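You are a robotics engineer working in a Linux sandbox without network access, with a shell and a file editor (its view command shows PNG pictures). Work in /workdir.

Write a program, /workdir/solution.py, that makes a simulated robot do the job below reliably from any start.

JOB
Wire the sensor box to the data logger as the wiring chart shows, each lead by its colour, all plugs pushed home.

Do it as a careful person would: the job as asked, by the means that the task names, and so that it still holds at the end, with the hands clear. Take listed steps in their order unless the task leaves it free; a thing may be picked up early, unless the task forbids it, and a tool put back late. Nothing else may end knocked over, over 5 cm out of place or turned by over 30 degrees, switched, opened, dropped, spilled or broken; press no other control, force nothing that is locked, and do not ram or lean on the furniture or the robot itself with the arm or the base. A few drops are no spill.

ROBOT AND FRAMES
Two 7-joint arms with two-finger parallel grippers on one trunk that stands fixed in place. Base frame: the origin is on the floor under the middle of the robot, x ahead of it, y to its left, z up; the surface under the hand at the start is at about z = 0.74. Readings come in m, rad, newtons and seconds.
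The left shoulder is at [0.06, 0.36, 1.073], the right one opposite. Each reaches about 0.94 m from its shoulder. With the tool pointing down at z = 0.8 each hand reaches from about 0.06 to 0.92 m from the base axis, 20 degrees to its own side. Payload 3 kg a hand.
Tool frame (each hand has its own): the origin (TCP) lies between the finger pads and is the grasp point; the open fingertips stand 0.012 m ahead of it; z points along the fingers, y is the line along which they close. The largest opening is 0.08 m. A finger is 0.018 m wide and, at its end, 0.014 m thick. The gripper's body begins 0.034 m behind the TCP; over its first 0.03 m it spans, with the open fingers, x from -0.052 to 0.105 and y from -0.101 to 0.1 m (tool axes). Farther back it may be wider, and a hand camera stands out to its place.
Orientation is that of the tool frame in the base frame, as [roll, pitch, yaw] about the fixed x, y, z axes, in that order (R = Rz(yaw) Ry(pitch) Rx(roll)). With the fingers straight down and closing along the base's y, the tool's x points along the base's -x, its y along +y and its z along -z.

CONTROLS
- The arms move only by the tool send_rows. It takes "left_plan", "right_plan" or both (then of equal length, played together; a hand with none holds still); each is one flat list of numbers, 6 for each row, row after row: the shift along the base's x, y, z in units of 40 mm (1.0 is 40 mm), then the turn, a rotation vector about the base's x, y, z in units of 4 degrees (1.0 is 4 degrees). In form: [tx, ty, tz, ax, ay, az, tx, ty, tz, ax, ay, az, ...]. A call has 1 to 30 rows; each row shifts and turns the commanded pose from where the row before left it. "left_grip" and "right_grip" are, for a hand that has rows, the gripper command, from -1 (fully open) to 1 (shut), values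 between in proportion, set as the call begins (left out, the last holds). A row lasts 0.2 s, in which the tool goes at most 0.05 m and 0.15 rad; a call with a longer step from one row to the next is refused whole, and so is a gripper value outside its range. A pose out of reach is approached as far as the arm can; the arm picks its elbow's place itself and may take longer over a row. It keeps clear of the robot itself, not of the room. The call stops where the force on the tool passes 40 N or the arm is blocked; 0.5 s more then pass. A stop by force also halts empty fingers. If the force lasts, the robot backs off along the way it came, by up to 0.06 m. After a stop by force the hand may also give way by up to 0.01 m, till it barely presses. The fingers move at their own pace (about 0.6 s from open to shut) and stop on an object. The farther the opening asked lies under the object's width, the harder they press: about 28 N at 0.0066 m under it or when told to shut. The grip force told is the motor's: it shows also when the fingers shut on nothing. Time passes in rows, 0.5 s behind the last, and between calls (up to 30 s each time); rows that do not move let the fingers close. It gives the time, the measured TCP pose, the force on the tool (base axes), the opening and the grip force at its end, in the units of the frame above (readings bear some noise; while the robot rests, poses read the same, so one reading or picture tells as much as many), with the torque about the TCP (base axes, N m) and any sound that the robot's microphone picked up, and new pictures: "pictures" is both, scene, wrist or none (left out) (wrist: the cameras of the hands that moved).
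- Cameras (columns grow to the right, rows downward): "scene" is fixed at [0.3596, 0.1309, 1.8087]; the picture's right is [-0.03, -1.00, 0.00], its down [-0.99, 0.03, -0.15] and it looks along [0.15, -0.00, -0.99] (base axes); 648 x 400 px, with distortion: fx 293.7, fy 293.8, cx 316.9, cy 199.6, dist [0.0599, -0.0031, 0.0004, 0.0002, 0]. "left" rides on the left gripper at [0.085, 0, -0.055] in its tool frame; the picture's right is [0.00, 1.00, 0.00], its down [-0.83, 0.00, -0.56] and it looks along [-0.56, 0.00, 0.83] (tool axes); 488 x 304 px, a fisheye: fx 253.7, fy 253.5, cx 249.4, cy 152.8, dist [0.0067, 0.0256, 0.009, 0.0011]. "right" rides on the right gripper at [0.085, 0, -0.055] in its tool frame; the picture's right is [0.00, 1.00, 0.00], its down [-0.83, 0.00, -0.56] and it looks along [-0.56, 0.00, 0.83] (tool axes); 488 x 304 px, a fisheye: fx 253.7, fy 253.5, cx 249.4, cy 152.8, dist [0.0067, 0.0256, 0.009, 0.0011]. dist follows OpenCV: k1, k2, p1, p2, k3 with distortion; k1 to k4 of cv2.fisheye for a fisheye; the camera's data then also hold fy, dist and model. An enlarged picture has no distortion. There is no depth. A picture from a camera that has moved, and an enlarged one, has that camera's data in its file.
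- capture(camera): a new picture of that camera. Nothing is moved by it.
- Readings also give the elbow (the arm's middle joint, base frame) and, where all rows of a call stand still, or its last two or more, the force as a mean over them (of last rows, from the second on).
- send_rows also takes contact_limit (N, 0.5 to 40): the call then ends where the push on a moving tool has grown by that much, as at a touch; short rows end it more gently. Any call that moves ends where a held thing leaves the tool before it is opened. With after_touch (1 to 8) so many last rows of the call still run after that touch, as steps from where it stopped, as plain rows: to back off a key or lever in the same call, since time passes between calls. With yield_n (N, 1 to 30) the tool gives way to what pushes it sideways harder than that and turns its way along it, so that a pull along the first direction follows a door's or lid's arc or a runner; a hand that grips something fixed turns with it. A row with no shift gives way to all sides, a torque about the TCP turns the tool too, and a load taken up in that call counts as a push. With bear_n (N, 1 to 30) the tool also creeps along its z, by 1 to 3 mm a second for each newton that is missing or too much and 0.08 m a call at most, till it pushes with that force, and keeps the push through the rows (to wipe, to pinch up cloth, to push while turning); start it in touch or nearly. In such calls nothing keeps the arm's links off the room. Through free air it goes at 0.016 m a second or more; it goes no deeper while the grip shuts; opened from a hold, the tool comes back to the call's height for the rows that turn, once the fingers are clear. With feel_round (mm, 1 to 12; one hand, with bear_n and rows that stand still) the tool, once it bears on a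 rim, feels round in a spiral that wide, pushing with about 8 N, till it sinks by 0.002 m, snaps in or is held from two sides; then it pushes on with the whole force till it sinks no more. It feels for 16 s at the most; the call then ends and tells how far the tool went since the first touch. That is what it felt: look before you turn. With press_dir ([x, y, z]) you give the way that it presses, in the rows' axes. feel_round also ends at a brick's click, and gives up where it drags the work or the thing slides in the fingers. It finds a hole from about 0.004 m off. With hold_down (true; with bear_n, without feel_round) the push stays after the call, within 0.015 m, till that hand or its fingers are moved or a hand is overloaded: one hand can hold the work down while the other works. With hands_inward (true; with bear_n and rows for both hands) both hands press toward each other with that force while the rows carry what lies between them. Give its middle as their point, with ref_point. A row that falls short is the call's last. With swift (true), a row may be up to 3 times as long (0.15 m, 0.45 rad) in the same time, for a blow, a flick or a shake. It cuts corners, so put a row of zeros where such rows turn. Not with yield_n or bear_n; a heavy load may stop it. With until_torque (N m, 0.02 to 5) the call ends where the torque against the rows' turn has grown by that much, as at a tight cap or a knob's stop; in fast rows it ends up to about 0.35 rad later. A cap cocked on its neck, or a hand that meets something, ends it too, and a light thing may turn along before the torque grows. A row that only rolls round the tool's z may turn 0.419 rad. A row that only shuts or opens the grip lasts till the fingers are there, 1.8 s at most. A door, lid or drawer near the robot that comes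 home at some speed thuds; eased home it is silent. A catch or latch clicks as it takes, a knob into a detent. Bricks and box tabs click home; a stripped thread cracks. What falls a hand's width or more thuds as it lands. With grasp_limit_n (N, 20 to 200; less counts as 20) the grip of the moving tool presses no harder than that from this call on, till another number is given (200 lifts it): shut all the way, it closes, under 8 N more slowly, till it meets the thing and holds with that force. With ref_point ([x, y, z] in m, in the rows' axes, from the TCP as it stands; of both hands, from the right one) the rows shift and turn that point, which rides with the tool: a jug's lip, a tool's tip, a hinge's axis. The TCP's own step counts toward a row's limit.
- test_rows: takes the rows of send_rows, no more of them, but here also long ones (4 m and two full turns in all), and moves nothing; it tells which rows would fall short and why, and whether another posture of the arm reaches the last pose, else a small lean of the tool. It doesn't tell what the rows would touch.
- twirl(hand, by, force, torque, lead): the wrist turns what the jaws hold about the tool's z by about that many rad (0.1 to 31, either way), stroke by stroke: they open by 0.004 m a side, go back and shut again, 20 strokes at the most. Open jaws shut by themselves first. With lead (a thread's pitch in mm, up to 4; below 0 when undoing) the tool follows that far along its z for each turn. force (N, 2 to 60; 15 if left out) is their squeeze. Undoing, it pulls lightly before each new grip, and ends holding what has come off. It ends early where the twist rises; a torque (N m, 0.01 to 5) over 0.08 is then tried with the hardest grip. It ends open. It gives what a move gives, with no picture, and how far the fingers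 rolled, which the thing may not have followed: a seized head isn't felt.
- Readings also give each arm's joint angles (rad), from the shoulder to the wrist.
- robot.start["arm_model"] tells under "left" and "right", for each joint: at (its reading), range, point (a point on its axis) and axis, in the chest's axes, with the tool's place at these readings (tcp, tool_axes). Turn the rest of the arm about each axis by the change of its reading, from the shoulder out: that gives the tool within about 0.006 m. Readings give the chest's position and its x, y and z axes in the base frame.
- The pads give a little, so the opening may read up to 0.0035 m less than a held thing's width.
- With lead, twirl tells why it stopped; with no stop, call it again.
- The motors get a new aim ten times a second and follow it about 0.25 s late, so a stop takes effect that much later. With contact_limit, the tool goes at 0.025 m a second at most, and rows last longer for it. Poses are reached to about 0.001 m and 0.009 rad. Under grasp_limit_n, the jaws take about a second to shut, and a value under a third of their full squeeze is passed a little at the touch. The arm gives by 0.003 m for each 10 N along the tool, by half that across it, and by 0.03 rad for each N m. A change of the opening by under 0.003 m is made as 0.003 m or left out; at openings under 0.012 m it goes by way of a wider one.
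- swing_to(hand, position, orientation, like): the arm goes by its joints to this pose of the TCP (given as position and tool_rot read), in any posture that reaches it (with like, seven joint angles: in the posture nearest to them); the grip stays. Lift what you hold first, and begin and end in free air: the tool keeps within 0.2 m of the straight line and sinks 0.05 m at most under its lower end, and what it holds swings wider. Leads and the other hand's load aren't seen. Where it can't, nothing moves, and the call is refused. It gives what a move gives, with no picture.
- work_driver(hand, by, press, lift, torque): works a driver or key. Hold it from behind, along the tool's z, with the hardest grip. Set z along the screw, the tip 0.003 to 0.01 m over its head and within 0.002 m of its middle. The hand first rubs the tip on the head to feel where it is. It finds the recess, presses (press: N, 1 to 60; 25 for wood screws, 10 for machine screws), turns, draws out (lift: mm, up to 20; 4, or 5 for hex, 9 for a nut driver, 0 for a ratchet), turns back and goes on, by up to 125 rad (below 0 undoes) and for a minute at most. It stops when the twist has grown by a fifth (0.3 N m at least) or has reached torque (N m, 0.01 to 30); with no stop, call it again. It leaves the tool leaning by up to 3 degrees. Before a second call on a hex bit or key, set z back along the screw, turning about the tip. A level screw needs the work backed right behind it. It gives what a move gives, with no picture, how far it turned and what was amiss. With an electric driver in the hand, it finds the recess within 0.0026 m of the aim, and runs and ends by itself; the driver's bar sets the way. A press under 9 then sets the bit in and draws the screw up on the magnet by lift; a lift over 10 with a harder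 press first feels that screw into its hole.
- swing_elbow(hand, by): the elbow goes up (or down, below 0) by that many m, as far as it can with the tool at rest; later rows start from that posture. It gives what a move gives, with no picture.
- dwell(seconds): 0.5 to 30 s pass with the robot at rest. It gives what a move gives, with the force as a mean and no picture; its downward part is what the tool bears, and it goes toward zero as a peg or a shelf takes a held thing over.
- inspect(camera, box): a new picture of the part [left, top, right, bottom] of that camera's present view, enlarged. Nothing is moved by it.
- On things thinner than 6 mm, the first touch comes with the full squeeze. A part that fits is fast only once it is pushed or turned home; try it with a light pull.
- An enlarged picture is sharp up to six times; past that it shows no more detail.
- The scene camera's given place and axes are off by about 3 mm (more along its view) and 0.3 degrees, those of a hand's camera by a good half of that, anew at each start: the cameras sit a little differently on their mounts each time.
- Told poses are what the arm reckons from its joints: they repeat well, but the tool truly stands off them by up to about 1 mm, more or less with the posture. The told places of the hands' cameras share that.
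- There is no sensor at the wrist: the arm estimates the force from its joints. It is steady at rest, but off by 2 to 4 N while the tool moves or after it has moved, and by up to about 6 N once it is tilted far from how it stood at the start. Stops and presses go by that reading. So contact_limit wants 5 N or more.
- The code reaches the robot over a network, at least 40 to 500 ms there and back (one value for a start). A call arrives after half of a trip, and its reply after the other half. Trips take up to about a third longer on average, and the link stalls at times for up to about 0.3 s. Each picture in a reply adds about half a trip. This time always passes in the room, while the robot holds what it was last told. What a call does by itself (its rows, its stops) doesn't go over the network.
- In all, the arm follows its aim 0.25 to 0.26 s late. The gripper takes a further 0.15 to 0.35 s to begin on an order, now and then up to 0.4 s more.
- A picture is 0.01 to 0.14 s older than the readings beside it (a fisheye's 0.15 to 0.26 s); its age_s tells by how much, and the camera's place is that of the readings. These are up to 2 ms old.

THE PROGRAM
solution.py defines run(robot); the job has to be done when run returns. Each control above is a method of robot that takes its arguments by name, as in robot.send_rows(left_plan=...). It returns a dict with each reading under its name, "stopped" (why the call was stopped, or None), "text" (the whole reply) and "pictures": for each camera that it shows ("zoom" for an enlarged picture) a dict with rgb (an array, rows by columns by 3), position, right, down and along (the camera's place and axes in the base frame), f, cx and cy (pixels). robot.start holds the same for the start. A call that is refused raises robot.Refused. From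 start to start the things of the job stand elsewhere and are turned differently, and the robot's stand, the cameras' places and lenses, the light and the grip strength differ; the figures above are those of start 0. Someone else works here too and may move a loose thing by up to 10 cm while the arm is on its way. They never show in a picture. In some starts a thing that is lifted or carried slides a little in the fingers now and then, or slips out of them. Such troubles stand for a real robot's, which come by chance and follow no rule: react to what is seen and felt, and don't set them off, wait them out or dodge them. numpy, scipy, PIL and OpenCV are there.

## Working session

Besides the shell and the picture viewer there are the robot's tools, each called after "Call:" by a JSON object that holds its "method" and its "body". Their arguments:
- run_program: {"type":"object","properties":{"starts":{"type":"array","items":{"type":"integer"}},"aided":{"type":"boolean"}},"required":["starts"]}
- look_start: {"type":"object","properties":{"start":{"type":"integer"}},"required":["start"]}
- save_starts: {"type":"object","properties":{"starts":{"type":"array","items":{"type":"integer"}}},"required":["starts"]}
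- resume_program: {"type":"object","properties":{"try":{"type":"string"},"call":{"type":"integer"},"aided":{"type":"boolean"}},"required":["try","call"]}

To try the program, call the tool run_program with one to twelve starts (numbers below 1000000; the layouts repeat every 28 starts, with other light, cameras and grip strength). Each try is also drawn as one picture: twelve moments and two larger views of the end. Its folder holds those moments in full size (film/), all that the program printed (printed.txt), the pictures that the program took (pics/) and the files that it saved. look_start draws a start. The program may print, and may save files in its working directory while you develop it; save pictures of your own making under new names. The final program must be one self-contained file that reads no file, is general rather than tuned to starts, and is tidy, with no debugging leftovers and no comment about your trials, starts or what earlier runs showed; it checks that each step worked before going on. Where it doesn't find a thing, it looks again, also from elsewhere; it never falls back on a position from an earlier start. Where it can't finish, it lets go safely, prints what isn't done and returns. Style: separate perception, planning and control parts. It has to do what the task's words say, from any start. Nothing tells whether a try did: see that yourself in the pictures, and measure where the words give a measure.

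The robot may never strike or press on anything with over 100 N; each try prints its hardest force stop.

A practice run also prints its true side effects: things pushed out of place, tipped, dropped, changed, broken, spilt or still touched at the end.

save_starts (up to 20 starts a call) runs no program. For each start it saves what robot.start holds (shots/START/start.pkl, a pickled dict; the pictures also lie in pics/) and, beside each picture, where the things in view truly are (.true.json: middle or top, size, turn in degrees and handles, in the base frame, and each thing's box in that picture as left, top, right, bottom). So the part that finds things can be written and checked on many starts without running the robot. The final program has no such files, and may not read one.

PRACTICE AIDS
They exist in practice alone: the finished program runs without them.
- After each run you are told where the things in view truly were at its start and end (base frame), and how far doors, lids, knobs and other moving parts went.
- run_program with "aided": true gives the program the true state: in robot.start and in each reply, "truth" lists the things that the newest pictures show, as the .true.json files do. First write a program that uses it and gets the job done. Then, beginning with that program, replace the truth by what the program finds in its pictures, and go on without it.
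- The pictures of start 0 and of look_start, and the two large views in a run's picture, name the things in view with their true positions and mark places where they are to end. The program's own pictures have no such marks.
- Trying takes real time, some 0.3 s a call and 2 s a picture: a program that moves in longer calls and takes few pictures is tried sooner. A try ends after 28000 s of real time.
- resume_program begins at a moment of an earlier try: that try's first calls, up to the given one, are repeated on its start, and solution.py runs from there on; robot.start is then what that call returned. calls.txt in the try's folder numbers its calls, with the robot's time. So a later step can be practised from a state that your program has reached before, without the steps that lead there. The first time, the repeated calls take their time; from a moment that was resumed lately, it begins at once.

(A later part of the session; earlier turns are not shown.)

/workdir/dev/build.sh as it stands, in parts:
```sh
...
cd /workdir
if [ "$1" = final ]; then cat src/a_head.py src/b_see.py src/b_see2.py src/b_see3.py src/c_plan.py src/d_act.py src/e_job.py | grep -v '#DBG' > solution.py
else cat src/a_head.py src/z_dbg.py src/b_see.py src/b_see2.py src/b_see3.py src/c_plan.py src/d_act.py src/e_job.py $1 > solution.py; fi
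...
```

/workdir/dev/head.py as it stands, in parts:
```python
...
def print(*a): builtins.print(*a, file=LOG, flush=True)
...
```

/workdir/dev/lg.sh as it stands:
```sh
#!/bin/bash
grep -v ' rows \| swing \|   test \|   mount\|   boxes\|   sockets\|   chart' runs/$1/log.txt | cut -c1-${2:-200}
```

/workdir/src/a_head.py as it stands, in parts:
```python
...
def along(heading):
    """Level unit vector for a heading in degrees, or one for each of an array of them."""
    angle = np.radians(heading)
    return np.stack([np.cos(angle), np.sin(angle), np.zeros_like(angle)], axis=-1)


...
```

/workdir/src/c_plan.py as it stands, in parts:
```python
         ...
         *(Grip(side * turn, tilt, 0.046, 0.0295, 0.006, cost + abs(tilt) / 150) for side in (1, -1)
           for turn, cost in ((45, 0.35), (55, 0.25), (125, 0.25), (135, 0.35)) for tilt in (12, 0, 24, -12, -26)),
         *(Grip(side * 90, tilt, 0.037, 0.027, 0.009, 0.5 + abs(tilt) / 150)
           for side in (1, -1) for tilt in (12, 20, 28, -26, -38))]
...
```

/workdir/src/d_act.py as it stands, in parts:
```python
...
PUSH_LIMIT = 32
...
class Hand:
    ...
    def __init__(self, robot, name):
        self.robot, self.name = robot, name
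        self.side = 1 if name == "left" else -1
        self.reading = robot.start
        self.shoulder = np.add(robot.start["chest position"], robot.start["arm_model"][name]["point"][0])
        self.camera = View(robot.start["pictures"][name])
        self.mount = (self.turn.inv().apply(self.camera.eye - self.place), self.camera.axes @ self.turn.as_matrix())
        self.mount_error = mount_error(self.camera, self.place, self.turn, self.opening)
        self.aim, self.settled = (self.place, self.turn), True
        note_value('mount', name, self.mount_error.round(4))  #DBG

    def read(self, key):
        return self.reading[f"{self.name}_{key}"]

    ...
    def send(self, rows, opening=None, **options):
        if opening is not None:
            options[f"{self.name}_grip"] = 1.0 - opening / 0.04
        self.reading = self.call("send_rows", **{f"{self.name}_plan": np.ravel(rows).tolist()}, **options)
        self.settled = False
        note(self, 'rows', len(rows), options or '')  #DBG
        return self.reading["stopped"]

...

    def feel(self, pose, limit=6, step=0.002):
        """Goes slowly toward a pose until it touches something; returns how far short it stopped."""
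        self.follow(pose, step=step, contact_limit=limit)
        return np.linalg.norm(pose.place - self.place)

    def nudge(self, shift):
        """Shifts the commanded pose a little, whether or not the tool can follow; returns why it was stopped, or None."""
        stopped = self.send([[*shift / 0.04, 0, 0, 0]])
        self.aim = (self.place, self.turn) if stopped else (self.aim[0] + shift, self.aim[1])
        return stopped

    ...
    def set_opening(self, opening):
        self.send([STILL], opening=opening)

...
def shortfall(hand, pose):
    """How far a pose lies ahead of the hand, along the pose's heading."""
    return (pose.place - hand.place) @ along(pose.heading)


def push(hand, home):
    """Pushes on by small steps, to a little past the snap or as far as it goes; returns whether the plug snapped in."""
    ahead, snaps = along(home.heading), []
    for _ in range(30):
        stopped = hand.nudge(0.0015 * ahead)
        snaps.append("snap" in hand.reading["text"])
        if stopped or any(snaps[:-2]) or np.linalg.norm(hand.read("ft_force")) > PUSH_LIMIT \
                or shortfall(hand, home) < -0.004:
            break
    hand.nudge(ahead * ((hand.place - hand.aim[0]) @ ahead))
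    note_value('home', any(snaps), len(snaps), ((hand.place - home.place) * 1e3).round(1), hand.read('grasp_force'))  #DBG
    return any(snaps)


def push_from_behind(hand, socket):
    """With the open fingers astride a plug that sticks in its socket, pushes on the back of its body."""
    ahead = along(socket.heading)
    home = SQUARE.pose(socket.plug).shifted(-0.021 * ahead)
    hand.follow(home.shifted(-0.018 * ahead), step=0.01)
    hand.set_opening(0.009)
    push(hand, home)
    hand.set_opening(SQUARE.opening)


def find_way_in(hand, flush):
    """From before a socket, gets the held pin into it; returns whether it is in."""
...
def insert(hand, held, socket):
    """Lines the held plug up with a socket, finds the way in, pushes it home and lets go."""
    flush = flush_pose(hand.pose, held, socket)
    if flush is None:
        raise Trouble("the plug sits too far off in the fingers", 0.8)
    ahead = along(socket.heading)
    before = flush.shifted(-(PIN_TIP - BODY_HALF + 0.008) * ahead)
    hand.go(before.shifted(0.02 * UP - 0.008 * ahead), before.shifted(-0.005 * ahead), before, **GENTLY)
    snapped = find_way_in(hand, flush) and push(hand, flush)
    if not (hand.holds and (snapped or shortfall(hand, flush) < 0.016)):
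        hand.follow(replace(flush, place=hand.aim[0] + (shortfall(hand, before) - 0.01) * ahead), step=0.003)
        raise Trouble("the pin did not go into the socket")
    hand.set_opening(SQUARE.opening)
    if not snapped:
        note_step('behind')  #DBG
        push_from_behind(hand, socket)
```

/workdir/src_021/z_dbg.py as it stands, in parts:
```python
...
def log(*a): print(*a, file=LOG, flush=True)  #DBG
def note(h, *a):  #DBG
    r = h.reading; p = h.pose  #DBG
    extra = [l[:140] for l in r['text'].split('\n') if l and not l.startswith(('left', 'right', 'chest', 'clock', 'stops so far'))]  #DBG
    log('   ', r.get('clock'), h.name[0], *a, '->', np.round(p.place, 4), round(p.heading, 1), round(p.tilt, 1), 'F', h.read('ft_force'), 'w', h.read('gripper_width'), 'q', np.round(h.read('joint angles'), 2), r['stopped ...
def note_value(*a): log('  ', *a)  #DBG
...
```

Call:
{"method": "run_program", "body": {"starts": [2,8,9,11,12,13,14,15]}}

```text
start 2: the program ran to its end; ended at 770 s after 547 calls; force stops 0; side effects: none; picture: runs/022_start2/film.png
truly, at the start (base frame, m): red lead middle [0.563, -0.027, 0.743]; red plug middle [0.567, 0.232, 0.747], turned -94.0 degrees; red plug middle [0.559, -0.285, 0.747], turned -87.0 degrees; yellow lead middle [0.443, -0.078, 0.743]; yellow plug middle [0.45, 0.18, 0.747], turned -93.0 degrees; yellow plug middle [0.437, -0.337, 0.747], turned -87.0 degrees; white lead middle [0.527, -0.054, 0.743]; white plug middle [0.527, 0.205, 0.747], turned -71.0 degrees; white plug middle [0.527, -0.312, 0.747], turned -87.0 degrees; green lead middle [0.618, -0.05, 0.743]; green plug middle [0.617, 0.208, 0.747], turned -76.0 degrees; green plug middle [0.619, -0.309, 0.747], turned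 -82.0 degrees; blue lead middle [0.488, -0.038, 0.743]; blue plug middle [0.495, 0.22, 0.747], turned -85.0 degrees; blue plug middle [0.48, -0.297, 0.747], turned -86.0 degrees; long roller middle [0.449, -0.427, 0.758], turned -90.0 degrees
truly, at the end (base frame, m): red lead middle [0.582, -0.014, 0.756]; red plug middle [0.681, 0.162, 0.78], turned -45.0 degrees; red plug middle [0.681, -0.196, 0.78], turned 26.0 degrees; yellow lead middle [0.552, 0.013, 0.759]; yellow plug middle [0.681, 0.119, 0.78], turned -82.0 degrees; yellow plug middle [0.681, -0.11, 0.78], turned -31.0 degrees; white lead middle [0.583, -0.099, 0.756]; white plug middle [0.681, 0.076, 0.78], turned -70.0 degrees; white plug middle [0.682, -0.282, 0.78], turned 62.0 degrees; green lead middle [0.548, -0.05, 0.756]; green plug middle [0.681, 0.033, 0.78], turned -34.0 degrees; green plug middle [0.681, -0.153, 0.78], turned -178.0 degrees; blue lead middle [0.552, -0.114, 0.758]; blue plug middle [0.681, -0.01, 0.78], turned -36.0 degrees; blue plug middle [0.681, -0.239, 0.78], turned 45.0 degrees; long roller middle [0.449, -0.547, 0.758], turned -90.0 degrees
g135 g180 g125 g180 g55 g0 G!(ies otherwise than it seemed) G G R r180!(ies otherwise than it seemed) r180 R W W!(e arm cannot follow the path) w180 W behind B B Y Y

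start 8: the program ran to its end; ended at 773 s after 464 calls; force stops 0; side effects: none; picture: runs/022_start8/film.png
truly, at the start (base frame, m): red lead middle [0.526, 0.108, 0.743]; red plug middle [0.52, 0.366, 0.747], turned -92.0 degrees; red plug middle [0.532, -0.151, 0.747], turned -85.0 degrees; yellow lead middle [0.386, 0.067, 0.743]; yellow plug middle [0.394, 0.326, 0.747], turned -93.0 degrees; yellow plug middle [0.378, -0.191, 0.747], turned -88.0 degrees; white lead middle [0.488, 0.052, 0.743]; white plug middle [0.477, 0.31, 0.747], turned -68.0 degrees; white plug middle [0.499, -0.206, 0.747], turned -84.0 degrees; green lead middle [0.574, 0.119, 0.743]; green plug middle [0.563, 0.378, 0.747], turned -74.0 degrees; green plug middle [0.585, -0.139, 0.747], turned -80.0 degrees; blue lead middle [0.425, 0.056, 0.743]; blue plug middle [0.433, 0.314, 0.747], turned -85.0 degrees; blue plug middle [0.418, -0.202, 0.747], turned -86.0 degrees; thrust ring middle [0.58, -0.285, 0.744], turned -90.0 degrees
truly, at the end (base frame, m): red lead middle [0.533, 0.134, 0.756]; red plug middle [0.631, 0.312, 0.78], turned -139.0 degrees; red plug middle [0.631, -0.046, 0.78], turned -167.0 degrees; yellow lead middle [0.502, 0.16, 0.759]; yellow plug middle [0.631, 0.269, 0.78], turned -173.0 degrees; yellow plug middle [0.631, 0.04, 0.78], turned 104.0 degrees; white lead middle [0.531, 0.052, 0.759]; white plug middle [0.631, 0.226, 0.78], turned 165.0 degrees; white plug middle [0.632, -0.132, 0.78], turned -105.0 degrees; green lead middle [0.515, 0.104, 0.756]; green plug middle [0.631, 0.183, 0.78], turned -64.0 degrees; green plug middle [0.631, -0.003, 0.78], turned 164.0 degrees; blue lead middle [0.502, 0.032, 0.757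]; blue plug middle [0.631, 0.14, 0.78], turned -71.0 degrees; blue plug middle [0.631, -0.089, 0.78], turned 124.0 degrees; dropping funnel middle [0.48, 0.469, 0.808], turned -180.0 degrees
g90 g55 G G r125 R R W W B B Y Y

start 9: the program ran to its end; ended at 726 s after 496 calls; force stops 1, the hardest at 40 N; side effects: none; picture: runs/022_start9/film.png
truly, at the start (base frame, m): red lead middle [0.467, -0.022, 0.743]; red plug middle [0.476, 0.237, 0.747], turned -95.0 degrees; red plug middle [0.459, -0.28, 0.747], turned -88.0 degrees; yellow lead middle [0.329, -0.022, 0.743]; yellow plug middle [0.334, 0.236, 0.747], turned -93.0 degrees; yellow plug middle [0.324, -0.281, 0.747], turned -87.0 degrees; white lead middle [0.429, 0.015, 0.743]; white plug middle [0.431, 0.274, 0.747], turned -71.0 degrees; white plug middle [0.427, -0.243, 0.747], turned -87.0 degrees; green lead middle [0.515, -0.048, 0.743]; green plug middle [0.529, 0.21, 0.747], turned -80.0 degrees; green plug middle [0.5, -0.306, 0.747], turned -86.0 degrees; blue lead middle [0.392, 0.003, 0.743]; blue plug middle [0.399, 0.262, 0.747], turned -85.0 degrees; blue plug middle [0.385, -0.255, 0.747], turned -86.0 degrees; coil condenser middle [0.55, 0.373, 0.819], turned -180.0 degrees
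truly, at the end (base frame, m): red lead middle [0.483, 0.035, 0.756]; red plug middle [0.581, 0.212, 0.78], turned -59.0 degrees; red plug middle [0.581, -0.146, 0.78], turned -96.0 degrees; yellow lead middle [0.451, 0.059, 0.759]; yellow plug middle [0.581, 0.169, 0.78], turned 154.0 degrees; yellow plug middle [0.581, -0.06, 0.78], turned -120.0 degrees; white lead middle [0.481, -0.048, 0.759]; white plug middle [0.581, 0.126, 0.78], turned 165.0 degrees; white plug middle [0.581, -0.232, 0.78], turned -173.0 degrees; green lead middle [0.465, 0.007, 0.757]; green plug middle [0.581, 0.083, 0.78], turned -20.0 degrees; green plug middle [0.581, -0.103, 0.78], turned -123.0 degrees; blue lead middle [0.452, -0.065, 0.757]; blue plug middle [0.581, 0.04, 0.78], turned 3.0 degrees; blue plug middle [0.581, -0.189, 0.78], turned -81.0 degrees; dropping funnel middle [0.43, 0.369, 0.808], turned -180.0 degrees
g90 g45 g0 G G R r125 R w0 W W B B Y Y

start 11: the program ran to its end; ended at 790 s after 535 calls; force stops 0; side effects: none; picture: runs/022_start11/film.png
truly, at the start (base frame, m): red lead middle [0.524, -0.004, 0.743]; red plug middle [0.529, 0.255, 0.747], turned -94.0 degrees; red plug middle [0.518, -0.262, 0.747], turned -87.0 degrees; yellow lead middle [0.367, 0.004, 0.743]; yellow plug middle [0.362, 0.262, 0.747], turned -90.0 degrees; yellow plug middle [0.373, -0.254, 0.747], turned -85.0 degrees; white lead middle [0.479, 0.027, 0.743]; white plug middle [0.474, 0.285, 0.747], turned -69.0 degrees; white plug middle [0.484, -0.232, 0.747], turned -86.0 degrees; green lead middle [0.61, -0.076, 0.743]; green plug middle [0.589, 0.182, 0.747], turned -72.0 degrees; green plug middle [0.632, -0.334, 0.747], turned -78.0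 degrees; blue lead middle [0.426, -0.026, 0.743]; blue plug middle [0.428, 0.233, 0.747], turned -83.0 degrees; blue plug middle [0.424, -0.284, 0.747], turned -85.0 degrees; coil condenser middle [0.6, 0.373, 0.819], turned -180.0 degrees
truly, at the end (base frame, m): red lead middle [0.532, 0.033, 0.756]; red plug middle [0.631, 0.212, 0.78], turned -174.0 degrees; red plug middle [0.631, -0.146, 0.78], turned -112.0 degrees; yellow lead middle [0.501, 0.059, 0.76]; yellow plug middle [0.631, 0.169, 0.78], turned 116.0 degrees; yellow plug middle [0.631, -0.06, 0.78], turned -122.0 degrees; white lead middle [0.533, -0.048, 0.756]; white plug middle [0.631, 0.126, 0.78], turned 67.0 degrees; white plug middle [0.631, -0.232, 0.78], turned -123.0 degrees; green lead middle [0.498, -0.002, 0.756]; green plug middle [0.631, 0.083, 0.78], turned 5.0 degrees; green plug middle [0.631, -0.103, 0.78], turned 108.0 degrees; blue lead middle [0.502, -0.065, 0.759]; blue plug middle [0.631, 0.04, 0.78], turned -4.0 degrees; blue plug middle [0.631, -0.189, 0.78], turned 15.0 degrees; dropping funnel middle [0.48, 0.369, 0.808], turned -180.0 degrees
g90 g0 g55 G G r55 r0 r125 r90 R R W W B B Y Y

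start 12: the program ran to its end; ended at 826 s after 570 calls; force stops 0; side effects: none; picture: runs/022_start12/film.png
truly, at the start (base frame, m): red lead middle [0.57, 0.083, 0.743]; red plug middle [0.612, 0.338, 0.747], turned 174.0 degrees; red plug middle [0.522, -0.171, 0.747], turned -55.0 degrees; yellow lead middle [0.378, 0.08, 0.743]; yellow plug middle [0.391, 0.339, 0.747], turned -94.0 degrees; yellow plug middle [0.367, -0.178, 0.747], turned -89.0 degrees; white lead middle [0.474, 0.068, 0.743]; white plug middle [0.474, 0.327, 0.747], turned -70.0 degrees; white plug middle [0.474, -0.19, 0.747], turned -87.0 degrees; green lead middle [0.564, 0.136, 0.743]; green plug middle [0.545, 0.385, 0.747], turned -80.0 degrees; green plug middle [0.582, -0.114, 0.747], turned -86.0 degrees; blue lead middle [0.424, 0.106, 0.743]; blue plug middle [0.424, 0.365, 0.747], turned -83.0 degrees; blue plug middle [0.425, -0.152, 0.747], turned -84.0 degrees; long roller middle [0.519, -0.277, 0.758], turned -90.0 degrees
truly, at the end (base frame, m): red lead middle [0.533, 0.133, 0.756]; red plug middle [0.631, 0.312, 0.78], turned -137.0 degrees; red plug middle [0.631, -0.046, 0.78], turned -100.0 degrees; yellow lead middle [0.501, 0.159, 0.758]; yellow plug middle [0.631, 0.269, 0.78], turned 4.0 degrees; yellow plug middle [0.631, 0.04, 0.78], turned -142.0 degrees; white lead middle [0.53, 0.051, 0.759]; white plug middle [0.631, 0.226, 0.78], turned -179.0 degrees; white plug middle [0.631, -0.132, 0.78], turned -107.0 degrees; green lead middle [0.514, 0.107, 0.757]; green plug middle [0.631, 0.183, 0.78], turned -16.0 degrees; green plug middle [0.631, -0.003, 0.78], turned -144.0 degrees; blue lead middle [0.502, 0.033,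 0.757]; blue plug middle [0.631, 0.14, 0.78], turned -36.0 degrees; blue plug middle [0.631, -0.089, 0.78], turned 143.0 degrees; dropping funnel middle [0.48, 0.469, 0.808], turned 180.0 degrees
r0 r90 g125 g0 g55!(pose is now the measured one) g180 G G R!(s too far off in the fingers) r180 R R W W B B Y Y

start 13: the program ran to its end; ended at 851 s after 460 calls; force stops 0; side effects: none; picture: runs/022_start13/film.png
truly, at the start (base frame, m): red lead middle [0.565, 0.079, 0.743]; red plug middle [0.564, 0.338, 0.747], turned -93.0 degrees; red plug middle [0.565, -0.179, 0.747], turned -86.0 degrees; yellow lead middle [0.42, 0.046, 0.743]; yellow plug middle [0.417, 0.304, 0.747], turned -91.0 degrees; yellow plug middle [0.423, -0.213, 0.747], turned -85.0 degrees; white lead middle [0.531, 0.073, 0.743]; white plug middle [0.533, 0.332, 0.747], turned -71.0 degrees; white plug middle [0.53, -0.185, 0.747], turned -87.0 degrees; green lead middle [0.631, -0.055, 0.743]; green plug middle [0.591, 0.2, 0.747], turned -68.0 degrees; green plug middle [0.671, -0.311, 0.747], turned -74.0 degrees; blue lead middle [0.466, 0.0, 0.743]; blue plug middle [0.466, 0.259, 0.747], turned -83.0 degrees; blue plug middle [0.466, -0.258, 0.747], turned -84.0 degrees; long roller middle [0.569, -0.327, 0.758], turned -90.0 degrees
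truly, at the end (base frame, m): red lead middle [0.582, 0.077, 0.763]; red plug middle [0.681, 0.262, 0.78], turned -34.0 degrees; red plug middle [0.681, -0.096, 0.78], turned 113.0 degrees; yellow lead middle [0.551, 0.109, 0.759]; yellow plug middle [0.681, 0.219, 0.78], turned -171.0 degrees; yellow plug middle [0.681, -0.01, 0.78], turned -102.0 degrees; white lead middle [0.587, 0.011, 0.758]; white plug middle [0.681, 0.176, 0.78], turned -17.0 degrees; white plug middle [0.681, -0.182, 0.78], turned -115.0 degrees; green lead middle [0.55, 0.024, 0.755]; green plug middle [0.681, 0.133, 0.78], turned -16.0 degrees; green plug middle [0.681, -0.053, 0.78], turned 129.0 degrees; blue lead middle [0.552, -0.015, 0.759]; blue plug middle [0.681, 0.09, 0.78], turned -35.0 degrees; blue plug middle [0.681, -0.139, 0.78], turned -101.0 degrees; dropping funnel middle [0.53, 0.419, 0.808], turned -180.0 degrees
g125 g180 g180 G G r180 R R W W B B Y Y

start 14: the program ran to its end; ended at 779 s after 541 calls; force stops 0; side effects: none; picture: runs/022_start14/film.png
truly, at the start (base frame, m): red lead middle [0.523, 0.028, 0.743]; red plug middle [0.515, 0.286, 0.747], turned -91.0 degrees; red plug middle [0.53, -0.231, 0.747], turned -84.0 degrees; yellow lead middle [0.396, 0.038, 0.743]; yellow plug middle [0.401, 0.296, 0.747], turned -93.0 degrees; yellow plug middle [0.391, -0.221, 0.747], turned -87.0 degrees; white lead middle [0.478, -0.011, 0.743]; white plug middle [0.463, 0.247, 0.747], turned -67.0 degrees; white plug middle [0.494, -0.269, 0.747], turned -83.0 degrees; green lead middle [0.572, -0.003, 0.743]; green plug middle [0.575, 0.255, 0.747], turned -77.0 degrees; green plug middle [0.57, -0.262, 0.747], turned -83.0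 degrees; blue lead middle [0.432, -0.004, 0.743]; blue plug middle [0.432, 0.255, 0.747], turned -83.0 degrees; blue plug middle [0.432, -0.262, 0.747], turned -85.0 degrees; coil condenser middle [0.6, 0.373, 0.819], turned -180.0 degrees
truly, at the end (base frame, m): red lead middle [0.533, 0.034, 0.756]; red plug middle [0.631, 0.212, 0.78], turned 166.0 degrees; red plug middle [0.631, -0.146, 0.78], turned 131.0 degrees; yellow lead middle [0.501, 0.058, 0.76]; yellow plug middle [0.631, 0.169, 0.78], turned 158.0 degrees; yellow plug middle [0.631, -0.06, 0.78], turned 156.0 degrees; white lead middle [0.533, -0.049, 0.756]; white plug middle [0.631, 0.126, 0.78], turned 0.0 degrees; white plug middle [0.632, -0.232, 0.78], turned 87.0 degrees; green lead middle [0.498, 0.001, 0.757]; green plug middle [0.631, 0.083, 0.78], turned -76.0 degrees; green plug middle [0.631, -0.103, 0.78], turned 141.0 degrees; blue lead middle [0.502, -0.066, 0.758]; blue plug middle [0.631, 0.04, 0.78], turned 36.0 degrees; blue plug middle [0.631, -0.189, 0.78], turned -20.0 degrees; dropping funnel middle [0.48, 0.369, 0.808], turned -180.0 degrees
g125 g125 G g55 g0 G r125 r180 R R w125 W w125 W B B Y Y

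start 15: the program ran to its end; ended at 1056 s after 591 calls; force stops 0; side effects: none; picture: runs/022_start15/film.png
truly, at the start (base frame, m): red lead middle [0.506, -0.104, 0.743]; red plug middle [0.504, 0.154, 0.747], turned -93.0 degrees; red plug middle [0.507, -0.363, 0.747], turned -86.0 degrees; yellow lead middle [0.278, -0.044, 0.743]; yellow plug middle [0.284, 0.215, 0.747], turned -93.0 degrees; yellow plug middle [0.272, -0.302, 0.747], turned -87.0 degrees; white lead middle [0.37, -0.042, 0.743]; white plug middle [0.367, 0.217, 0.747], turned -69.0 degrees; white plug middle [0.373, -0.3, 0.747], turned -86.0 degrees; green lead middle [0.46, -0.02, 0.743]; green plug middle [0.435, 0.237, 0.747], turned -71.0 degrees; green plug middle [0.485, -0.277, 0.747], turned -77.0 degrees; blue lead middle [0.319, -0.056, 0.743]; blue plug middle [0.331, 0.203, 0.747], turned -86.0 degrees; blue plug middle [0.307, -0.314, 0.747], turned -87.0 degrees; long roller middle [0.419, -0.427, 0.758], turned -90.0 degrees
truly, at the end (base frame, m): red lead middle [0.433, -0.014, 0.756]; red plug middle [0.531, 0.162, 0.78], turned 50.0 degrees; red plug middle [0.531, -0.196, 0.78], turned 17.0 degrees; yellow lead middle [0.402, 0.013, 0.759]; yellow plug middle [0.531, 0.119, 0.78], turned -17.0 degrees; yellow plug middle [0.531, -0.11, 0.78], turned -103.0 degrees; white lead middle [0.43, -0.099, 0.763]; white plug middle [0.531, 0.076, 0.78], turned -47.0 degrees; white plug middle [0.531, -0.282, 0.78], turned -9.0 degrees; green lead middle [0.399, -0.049, 0.755]; green plug middle [0.531, 0.033, 0.78], turned -44.0 degrees; green plug middle [0.531, -0.153, 0.78], turned -180.0 degrees; blue lead middle [0.402, -0.118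, 0.758]; blue plug middle [0.531, -0.01, 0.78], turned 9.0 degrees; blue plug middle [0.531, -0.239, 0.78], turned 122.0 degrees; glass kettle middle [0.503, 0.575, 0.81], turned -90.0 degrees
r180 r90 g90 g0 g125 G g0!( met something over the plug) g125 g180 G r125 R R W w90 W B B Y Y
```

```bash
cd /workdir; grep -h -B5 -A3 'passed its limit' runs/022_start9/log.txt | cut -c1-200; echo ----; grep -h -B10 'TROUBLE stopped' runs/022_start12/log.txt | cut -c1-200; echo ----;  grep -h -B22 'STEP behind' runs/022_start2/log.txt | cut -c1-125 | sed 's/ rows 1  -> //' | awk 'NR<6||NR%2==0'; grep -h '   home' runs/022_*/log.txt | awk '{n[$2" "$3]++} END{for(k in n) printf "%s:%d ", k, n[k]}'; grep -h 'felt' runs/022_*/log.txt | wc -l
```

```text
    31.9 r rows 4 {'right_grip': 0.07500000000000007} -> [0.5257 0.1989 0.8288] -4.3 12.1 F [-0.8, -0.3, 0.3] w 0.0366 q [ 1.13  0.83 -0.27  1.55  0.03  0.68  1.01]  
   crossed {'r': 0.0, 'y': 0.0, 'b': 0.0, 'w': 0.0}
   again [ 0.0005 -0.0004  0.    ] -0.8 0.95
    34.0 r rows 1  -> [0.5253 0.1989 0.8284] -4.8 12.1 F [0.6, 0.6, -0.7] w 0.0366 q [ 1.13  0.83 -0.27  1.54  0.03  0.68  1.02]  
    36.7 r rows 10 {'contact_limit': 10} -> [0.5257 0.1988 0.7805] -4.8 12.1 F [-0.5, 0.8, 2.6] w 0.0366 q [ 1.12  0.92 -0.26  1.51  0.04  0.62  1.02]  
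    39.8 r rows 12 {'contact_limit': 6} -> [0.5257 0.1984 0.7623] -4.8 12.1 F [-0.8, 0.6, -0.8] w 0.0366 q [ 1.11  0.96 -0.25  1.5   0.04  0.6   1.03] stopped in row 12 (right hand): the force on the 
    40.6 r rows 1  -> [0.5268 0.1989 0.7634] -4.8 12.1 F [-1.5, 0.3, -0.1] w 0.0366 q [ 1.11  0.96 -0.25  1.49  0.04  0.6   1.02]  
    41.8 r rows 1 {'right_grip': 1.0} -> [0.5268 0.1989 0.7633] -4.8 12.1 F [-1.5, 0.3, -0.1] w 0.027 q [ 1.11  0.96 -0.25  1.49  0.04  0.6   1.02]  
    43.5 r rows 2 {'contact_limit': 14} -> [0.5257 0.199  0.7902] -4.3 12.1 F [-0.6, -0.2, -2.1] w 0.027 q [ 1.11  0.9  -0.26  1.52  0.03  0.63  1.01]  
----
   test every row is in reach
    178.4 l rows 4 {'left_grip': -0.1499999999999999} -> [0.5505 0.3188 0.8237] 6.3 0.1 F [0.5, 0.1, 1.2] w 0.0461 q [ 0.44  0.33 -0.32  2.42  0.25  0.43  0.01]  
   crossed {'r': 0.0, 'y': 0.0, 'b': 0.0, 'w': 0.0}
   again [ 0.0016 -0.0017  0.    ] -0.8 0.92
    180.4 l rows 1  -> [0.5517 0.3174 0.8236] 5.3 0.1 F [0.2, 1.6, -0.2] w 0.0461 q [ 0.44  0.33 -0.32  2.41  0.25  0.43  0.  ]  
    182.9 l rows 10 {'contact_limit': 10} -> [0.5516 0.3168 0.7762] 5.4 0.1 F [-0.8, 0.6, 1.2] w 0.0461 q [ 0.38  0.46 -0.24  2.38  0.33  0.33 -0.06]  
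    185.5 l rows 10 {'contact_limit': 6} -> [0.5521 0.3167 0.7581] 5.3 0.1 F [-1.6, 0.4, 0.5] w 0.0461 q [ 0.35  0.51 -0.21  2.36  0.35  0.3  -0.08]  
    187.2 l rows 1 {'left_grip': 1.0} -> [0.5522 0.3167 0.7582] 5.4 0.1 F [-1.6, 0.3, 0.6] w 0.0288 q [ 0.35  0.51 -0.21  2.36  0.36  0.3  -0.08]  
    189.1 l rows 3 {'contact_limit': 14} -> [0.5502 0.3187 0.7903] 6.3 0.1 F [0.5, 1.4, -0.6] w 0.0288 q [ 0.39  0.42 -0.26  2.4   0.31  0.35 -0.03]  
    190.7 l rows 7 {'contact_limit': 14} -> [0.5428 0.2917 0.7904] -8.0 0.1 F [1.4, 0.3, -0.9] w 0.0 q [ 0.39  0.4  -0.21  2.42  0.24  0.34 -0.18] stopped in row 2 (left hand): the held thing left the
TROUBLE stopped in row 2 (left hand): the held thing left the tool; the commanded pose is now the measured one
----
    491.0 r rows 10 {'contact_limit': 10} -> [ 0.5638 -0.3084  0.7761] -60.2 12.1 F [-0.1, -0.3, -0.6] w 0.021 q [ 0.2   0.46
    493.6 r rows 10 {'contact_limit': 6} -> [ 0.5635 -0.3083  0.7582] -60.2 12.0 F [0.1, 1.2, -0.3] w 0.021 q [ 0.22  0.52 -0
    494.7 r rows 1 {'right_grip': 1.0} -> [ 0.5635 -0.3083  0.7582] -60.2 12.0 F [0.1, 1.2, -0.2] w 0.013 q [ 0.22  0.52 -0.1
    497.4 r rows 4 {'contact_limit': 14} -> [ 0.5636 -0.3085  0.8109] -59.8 12.0 F [1.1, 1.1, 0.1] w 0.013 q [ 0.18  0.36 -0.
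    499.8 r rows 8 {'contact_limit': 14} -> [ 0.5254 -0.2815  0.8104] -0.6 0.2 F [0.6, -0.2, -1.3] w 0.013 q [-0.31  0.34  0.
    500.5 r rows 1 {'contact_limit': 14} -> [ 0.5252 -0.282   0.8104] -0.7 0.2 F [0.5, -0.6, -1.3] w 0.013 q [-0.3   0.34  0.
    507.8 r rows 10 {'contact_limit': 14} -> [ 0.6306 -0.2823  0.7907] -0.3 11.5 F [2.2, 1.0, -1.1] w 0.013 q [-0.13  0.55  0
    515.1 r rows 5 {'bear_n': 12, 'press_dir': [0.9999960403934625, -0.002814106855913432, 0.0], 'feel_round': 6} -> [ 0.6659
    515.9 r[ 0.6659 -0.2823  0.7917] -0.2 10.6 F [-2.6, 0.4, 0.1] w 0.013 q [-0.15  0.62  0.24  2.07 -0.5   0.32 
    517.5 r[ 0.6666 -0.2822  0.7917] -0.2 10.5 F [-10.9, -1.2, 2.7] w 0.013 q [-0.15  0.62  0.24  2.07 -0.5   0.3
    519.0 r[ 0.6673 -0.2823  0.7918] -0.1 10.5 F [-18.4, -0.7, 4.9] w 0.013 q [-0.15  0.62  0.24  2.06 -0.5   0.3
    520.6 r[ 0.6674 -0.2823  0.7917] -0.1 10.1 F [-27.9, -1.5, 7.6] w 0.013 q [-0.15  0.62  0.24  2.06 -0.49  0.3
    522.1 r[ 0.6675 -0.2824  0.7909] -0.2 10.4 F [1.3, -0.4, -0.8] w 0.013 q [-0.15  0.62  0.24  2.06 -0.5   0.32
    523.5 r rows 1 {'right_grip': 0.475} -> [ 0.6675 -0.2824  0.7917] -0.2 10.4 F [1.5, 0.4, -0.7] w 0.021 q [-0.15  0.62  0.
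False 20:1 True 16:14 True 17:4 False 8:1 True 18:1 True 10:1 True 11:3 True 20:1 True 12:8 True 13:13 True 14:17 True 15:17 14
```

```bash
cd /workdir && python3 - <<'EOF'
import glob,re,numpy as np
rows=[]
for f in sorted(glob.glob('runs/022_*/log.txt')):
    cr=None
    for l in open(f):
        if 'crossed' in l: cr=max(eval(l.split('crossed')[1]).values())
        m=re.match(r'\s+held tip \[(.*)\] head (\S+) pitch (\S+) (\S+)',l)
        if m:
            t=np.array(m.group(1).split(),float); rows.append((cr,*t,float(m.group(3))))
            if cr>0.05 or abs(t[2])>4: print(f[5:16],cr,t,m.group(3),m.group(4))
r=np.array(rows); print(len(r), r[r[:,0]<=0.05].mean(0).round(1), r[r[:,0]<=0.05].std(0).round(1))
EOF
dev/lg.sh 022_start2 150 | grep -B4 -A1 'TROUBLE' | grep -v SCENE | head -40; dev/lg.sh 022_start15 120 | grep '^MOVE\|TROUBLE' | head -24
```

```text
022_start11 0.06 [0.6 0.3 0.5] 0.4 0.75
022_start12 0.01 [2.1 0.2 9.6] 16.5 0.69
022_start12 0.0 [3.3 0.2 5.2] 9.8 0.76
022_start15 0.18 [-1.6  0.1  7.2] 4.1 0.74
022_start15 0.02 [2.2 0.1 5. ] 9.5 0.73
022_start2/ 0.0 [-6.9  1.1 -9.4] -12.6 0.68
022_start2/ 0.16 [ 3.9 -0.3  0.8] 2.2 0.73
022_start2/ 0.0 [-1.5  0.   4.1] 4.0 0.69
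022_start8/ 0.15 [-1.8 -0.3  2.7] -2.8 0.71
81 [0.  0.5 0.3 0.8 1.1] [0.  1.5 0.5 2.  3. ]
MOVE g(112,-230,-21)R insert [(116, -228, 810, -21), (159, -92, 810, 0), (159, -92, 810, 0)] cost 0.0
   crossed {'r': 0.0, 'y': 0.0, 'b': 0.0, 'w': 0.0}
   again [ 0.0067 -0.0025  0.    ] -7.3 0.56
   rise 0.0074
TROUBLE the plug lies otherwise than it seemed
--
MOVE r(158,-201,-103)R g180/0 [(158, -202, 790, -103), (120, -200, 790, -70), (120, -200, 758, -70)] cost 0.6
   crossed {'y': 0.0, 'g': 0.0, 'b': 0.0, 'w': 0.12}
   again [-0.      0.0078  0.    ] 2.3 0.88
   rise 0.0066
TROUBLE the plug lies otherwise than it seemed
--
   felt [-10.6   0.3   1.7]
   home True 12 [0.6 0.2 1.6] 42.6
MOVE w(158,-241,-99)R insert [(157, -237, 810, -99), (160, -221, 810, 0), (160, -221, 810, 0)] cost 1.0
TROUBLE the arm cannot follow the path
MOVE r(29,-291,-90)R g180/0 [(29, -292, 820, -90), (120, -240, 820, -70), (120, -240, 758, -70)] cost 0.6
MOVE r(29,208,106)R g90/-38 [(36, 206, 790, 106), (127, 240, 790, 90), (127, 240, 764, 90)] cost 1.1
MOVE g(52,-206,-84)L g90/20 [(57, -207, 790, -84), (155, -181, 790, -80), (155, -181, 763, -80)] cost 1.6
MOVE g(147,-196,-95)L g0/12 [(147, -194, 790, -95), (236, -268, 790, -95), (201, -187, 790, -60), (201, -187, 760, -60)]
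MOVE g(81,262,78)L g-125/-12 [(79, 261, 790, 78), (170, 261, 790, 78), (170, 208, 790, 30), (170, 208, 760, 30)] cost 1.
MOVE g(168,212,32)R insert [(171, 210, 810, 32), (159, 93, 810, 0), (159, 93, 810, 0)] cost 0.0
MOVE g(203,-211,-60)L g0/0 [(203, -211, 790, -60), (190, -170, 790, -60), (190, -170, 758, -60)] cost 0.5
TROUBLE the fingers met something over the plug
MOVE g(202,-212,-60)L g-125/0 [(202, -212, 790, -60), (190, -170, 790, -60), (190, -170, 758, -60)] cost 0.8
MOVE g(202,-212,-5)L g180/0 [(202, -212, 790, -5), (200, -160, 790, -50), (200, -160, 758, -50)] cost 1.3
MOVE g(195,-167,-49)L insert [(198, -164, 810, -49), (161, -93, 810, 0), (161, -93, 810, 0)] cost 0.1
MOVE r(105,-255,-88)R g-125/0 [(105, -255, 790, -88), (160, -250, 790, -80), (160, -250, 758, -80)] cost 0.7
MOVE r(122,219,90)R insert [(122, 215, 810, 90), (159, 222, 810, 0), (159, 222, 810, 0)] cost 0.0
MOVE r(161,-197,-82)L insert [(162, -193, 810, -82), (161, -136, 810, 0), (161, -136, 810, 0)] cost 0.1
MOVE w(168,246,91)R insert [(168, 241, 810, 91), (159, 136, 810, 0), (159, 136, 810, 0)] cost 0.1
MOVE w(209,-251,-90)R g90/-26 [(204, -251, 880, -90), (116, -268, 880, -70), (116, -268, 764, -70)] cost 1.3
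MOVE w(122,-270,-71)R insert [(124, -265, 810, -71), (161, -221, 810, 0), (161, -221, 810, 0)] cost 0.2
MOVE b(206,254,87)R insert [(206, 249, 810, 87), (160, 50, 810, 0), (160, 50, 810, 0)] cost 0.1
MOVE b(226,-258,-72)L insert [(228, -253, 810, -72), (161, -179, 810, 0), (161, -179, 810, 0)] cost 0.4
MOVE y(255,256,75)R insert [(256, 251, 810, 75), (159, 179, 810, 0), (159, 179, 810, 0)] cost 0.1
MOVE y(259,-207,-99)L insert [(258, -203, 810, -99), (160, -50, 810, 0), (160, -50, 810, 0)] cost 0.2
```

```bash
cd /workdir && grep -h -B10 'TROUBLE the fingers met' runs/022_start15/log.txt | cut -c1-150 | tail -6; grep -h 'passed its limit' runs/022_start9/log.txt | cut -c150-330; python3 - <<'EOF'
def sub(path, old, new, count=1):
    s=open(path).read()
    assert s.count(old)>=1, (path, old)
    open(path,'w').write(s.replace(old,new,count))
p='src/c_plan.py'
sub(p,'((45, 0.35), (55, 0.25), (125, 0.25), (135, 0.35))','((45, 0.65), (55, 0.5), (125, 0.5), (135, 0.65))')
sub(p,'0.037, 0.027, 0.009, 0.5 + abs','0.037, 0.027, 0.009, 0.2 + abs')
p='src/d_act.py'
sub(p,'def feel(self, pose, limit=6, step=0.002)','def feel(self, pose, limit=6, step=0.0012)')
sub(p,'''        self.aim, self.settled = (self.place, self.turn), True
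''','''        self.aim, self.settled, self.snapped = (self.place, self.turn), True, False
''')
sub(p,'''        self.settled = False
        note(self, 'rows\'''','''        self.settled = False
        self.snapped |= "snap" in self.reading["text"]
        note(self, 'rows\'''')
s=open(p).read()
a=s.index('def push(hand, home)'); b=s.index('def push_from_behind')
s=s[:a]+'''def push(hand, home):
    """Pushes on by small steps, to a little past the snap of the plug or as far as it goes."""
    ahead, past = along(home.heading), 0
    for _ in range(30):
        past += hand.snapped
        stopped = hand.nudge(0.0015 * ahead)
        if stopped or past == 2 or np.linalg.norm(hand.read("ft_force")) > PUSH_LIMIT or shortfall(hand, home) < -0.004:
            break
    hand.nudge(ahead * ((hand.place - hand.aim[0]) @ ahead))
    note_value('home', hand.snapped, _ + 1, ((hand.place - home.place) * 1e3).round(1), hand.read('grasp_force'))  #DBG


'''+s[b:]
open(p,'w').write(s)
sub(p,'''    hand.set_opening(0.009)
''','''    hand.set_opening(0.009)
    hand.snapped = False
''')
sub(p,'''    snapped = find_way_in(hand, flush) and push(hand, flush)
    if not (hand.holds and (snapped or''','''    hand.snapped = False
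    if find_way_in(hand, flush):
        push(hand, flush)
    if not (hand.holds and (hand.snapped or''')
sub(p,'    if not snapped:','    if not hand.snapped:')
EOF
dev/build.sh
```

```text
   crossed {'r': 0.0, 'y': 0.0, 'b': 0.0, 'w': 0.0}
   again [ 0.0018 -0.      0.    ] 0.2 0.92
    317.5 l rows 1  -> [ 0.3325 -0.2707  0.8231] -59.9 -0.1 F [-0.8, 0.3, 1.2] w 0.0211 q [ 1.21  0.74 -0.05  1.64  0.05  0.77  0.09]  
    320.4 l rows 10 {'contact_limit': 10} -> [ 0.3324 -0.2709  0.7765] -59.9 0.0 F [-0.9, 0.5, 0.7] w 0.0211 q [ 1.22  0.83 -0.06  1.61  0.08  0.7   0
    323.0 l rows 10 {'contact_limit': 6} -> [ 0.3327 -0.2705  0.7656] -59.9 -0.1 F [-0.6, 0.4, 0.5] w 0.0211 q [ 1.22  0.86 -0.06  1.6   0.07  0.69  0
TROUBLE the fingers met something over the plug
] stopped in row 12 (right hand): the force on the tool passed its limit at 40 N (the readings are from after the stop); the commanded pose is now the measured one ['stopped in row 
1401 solution.py
```

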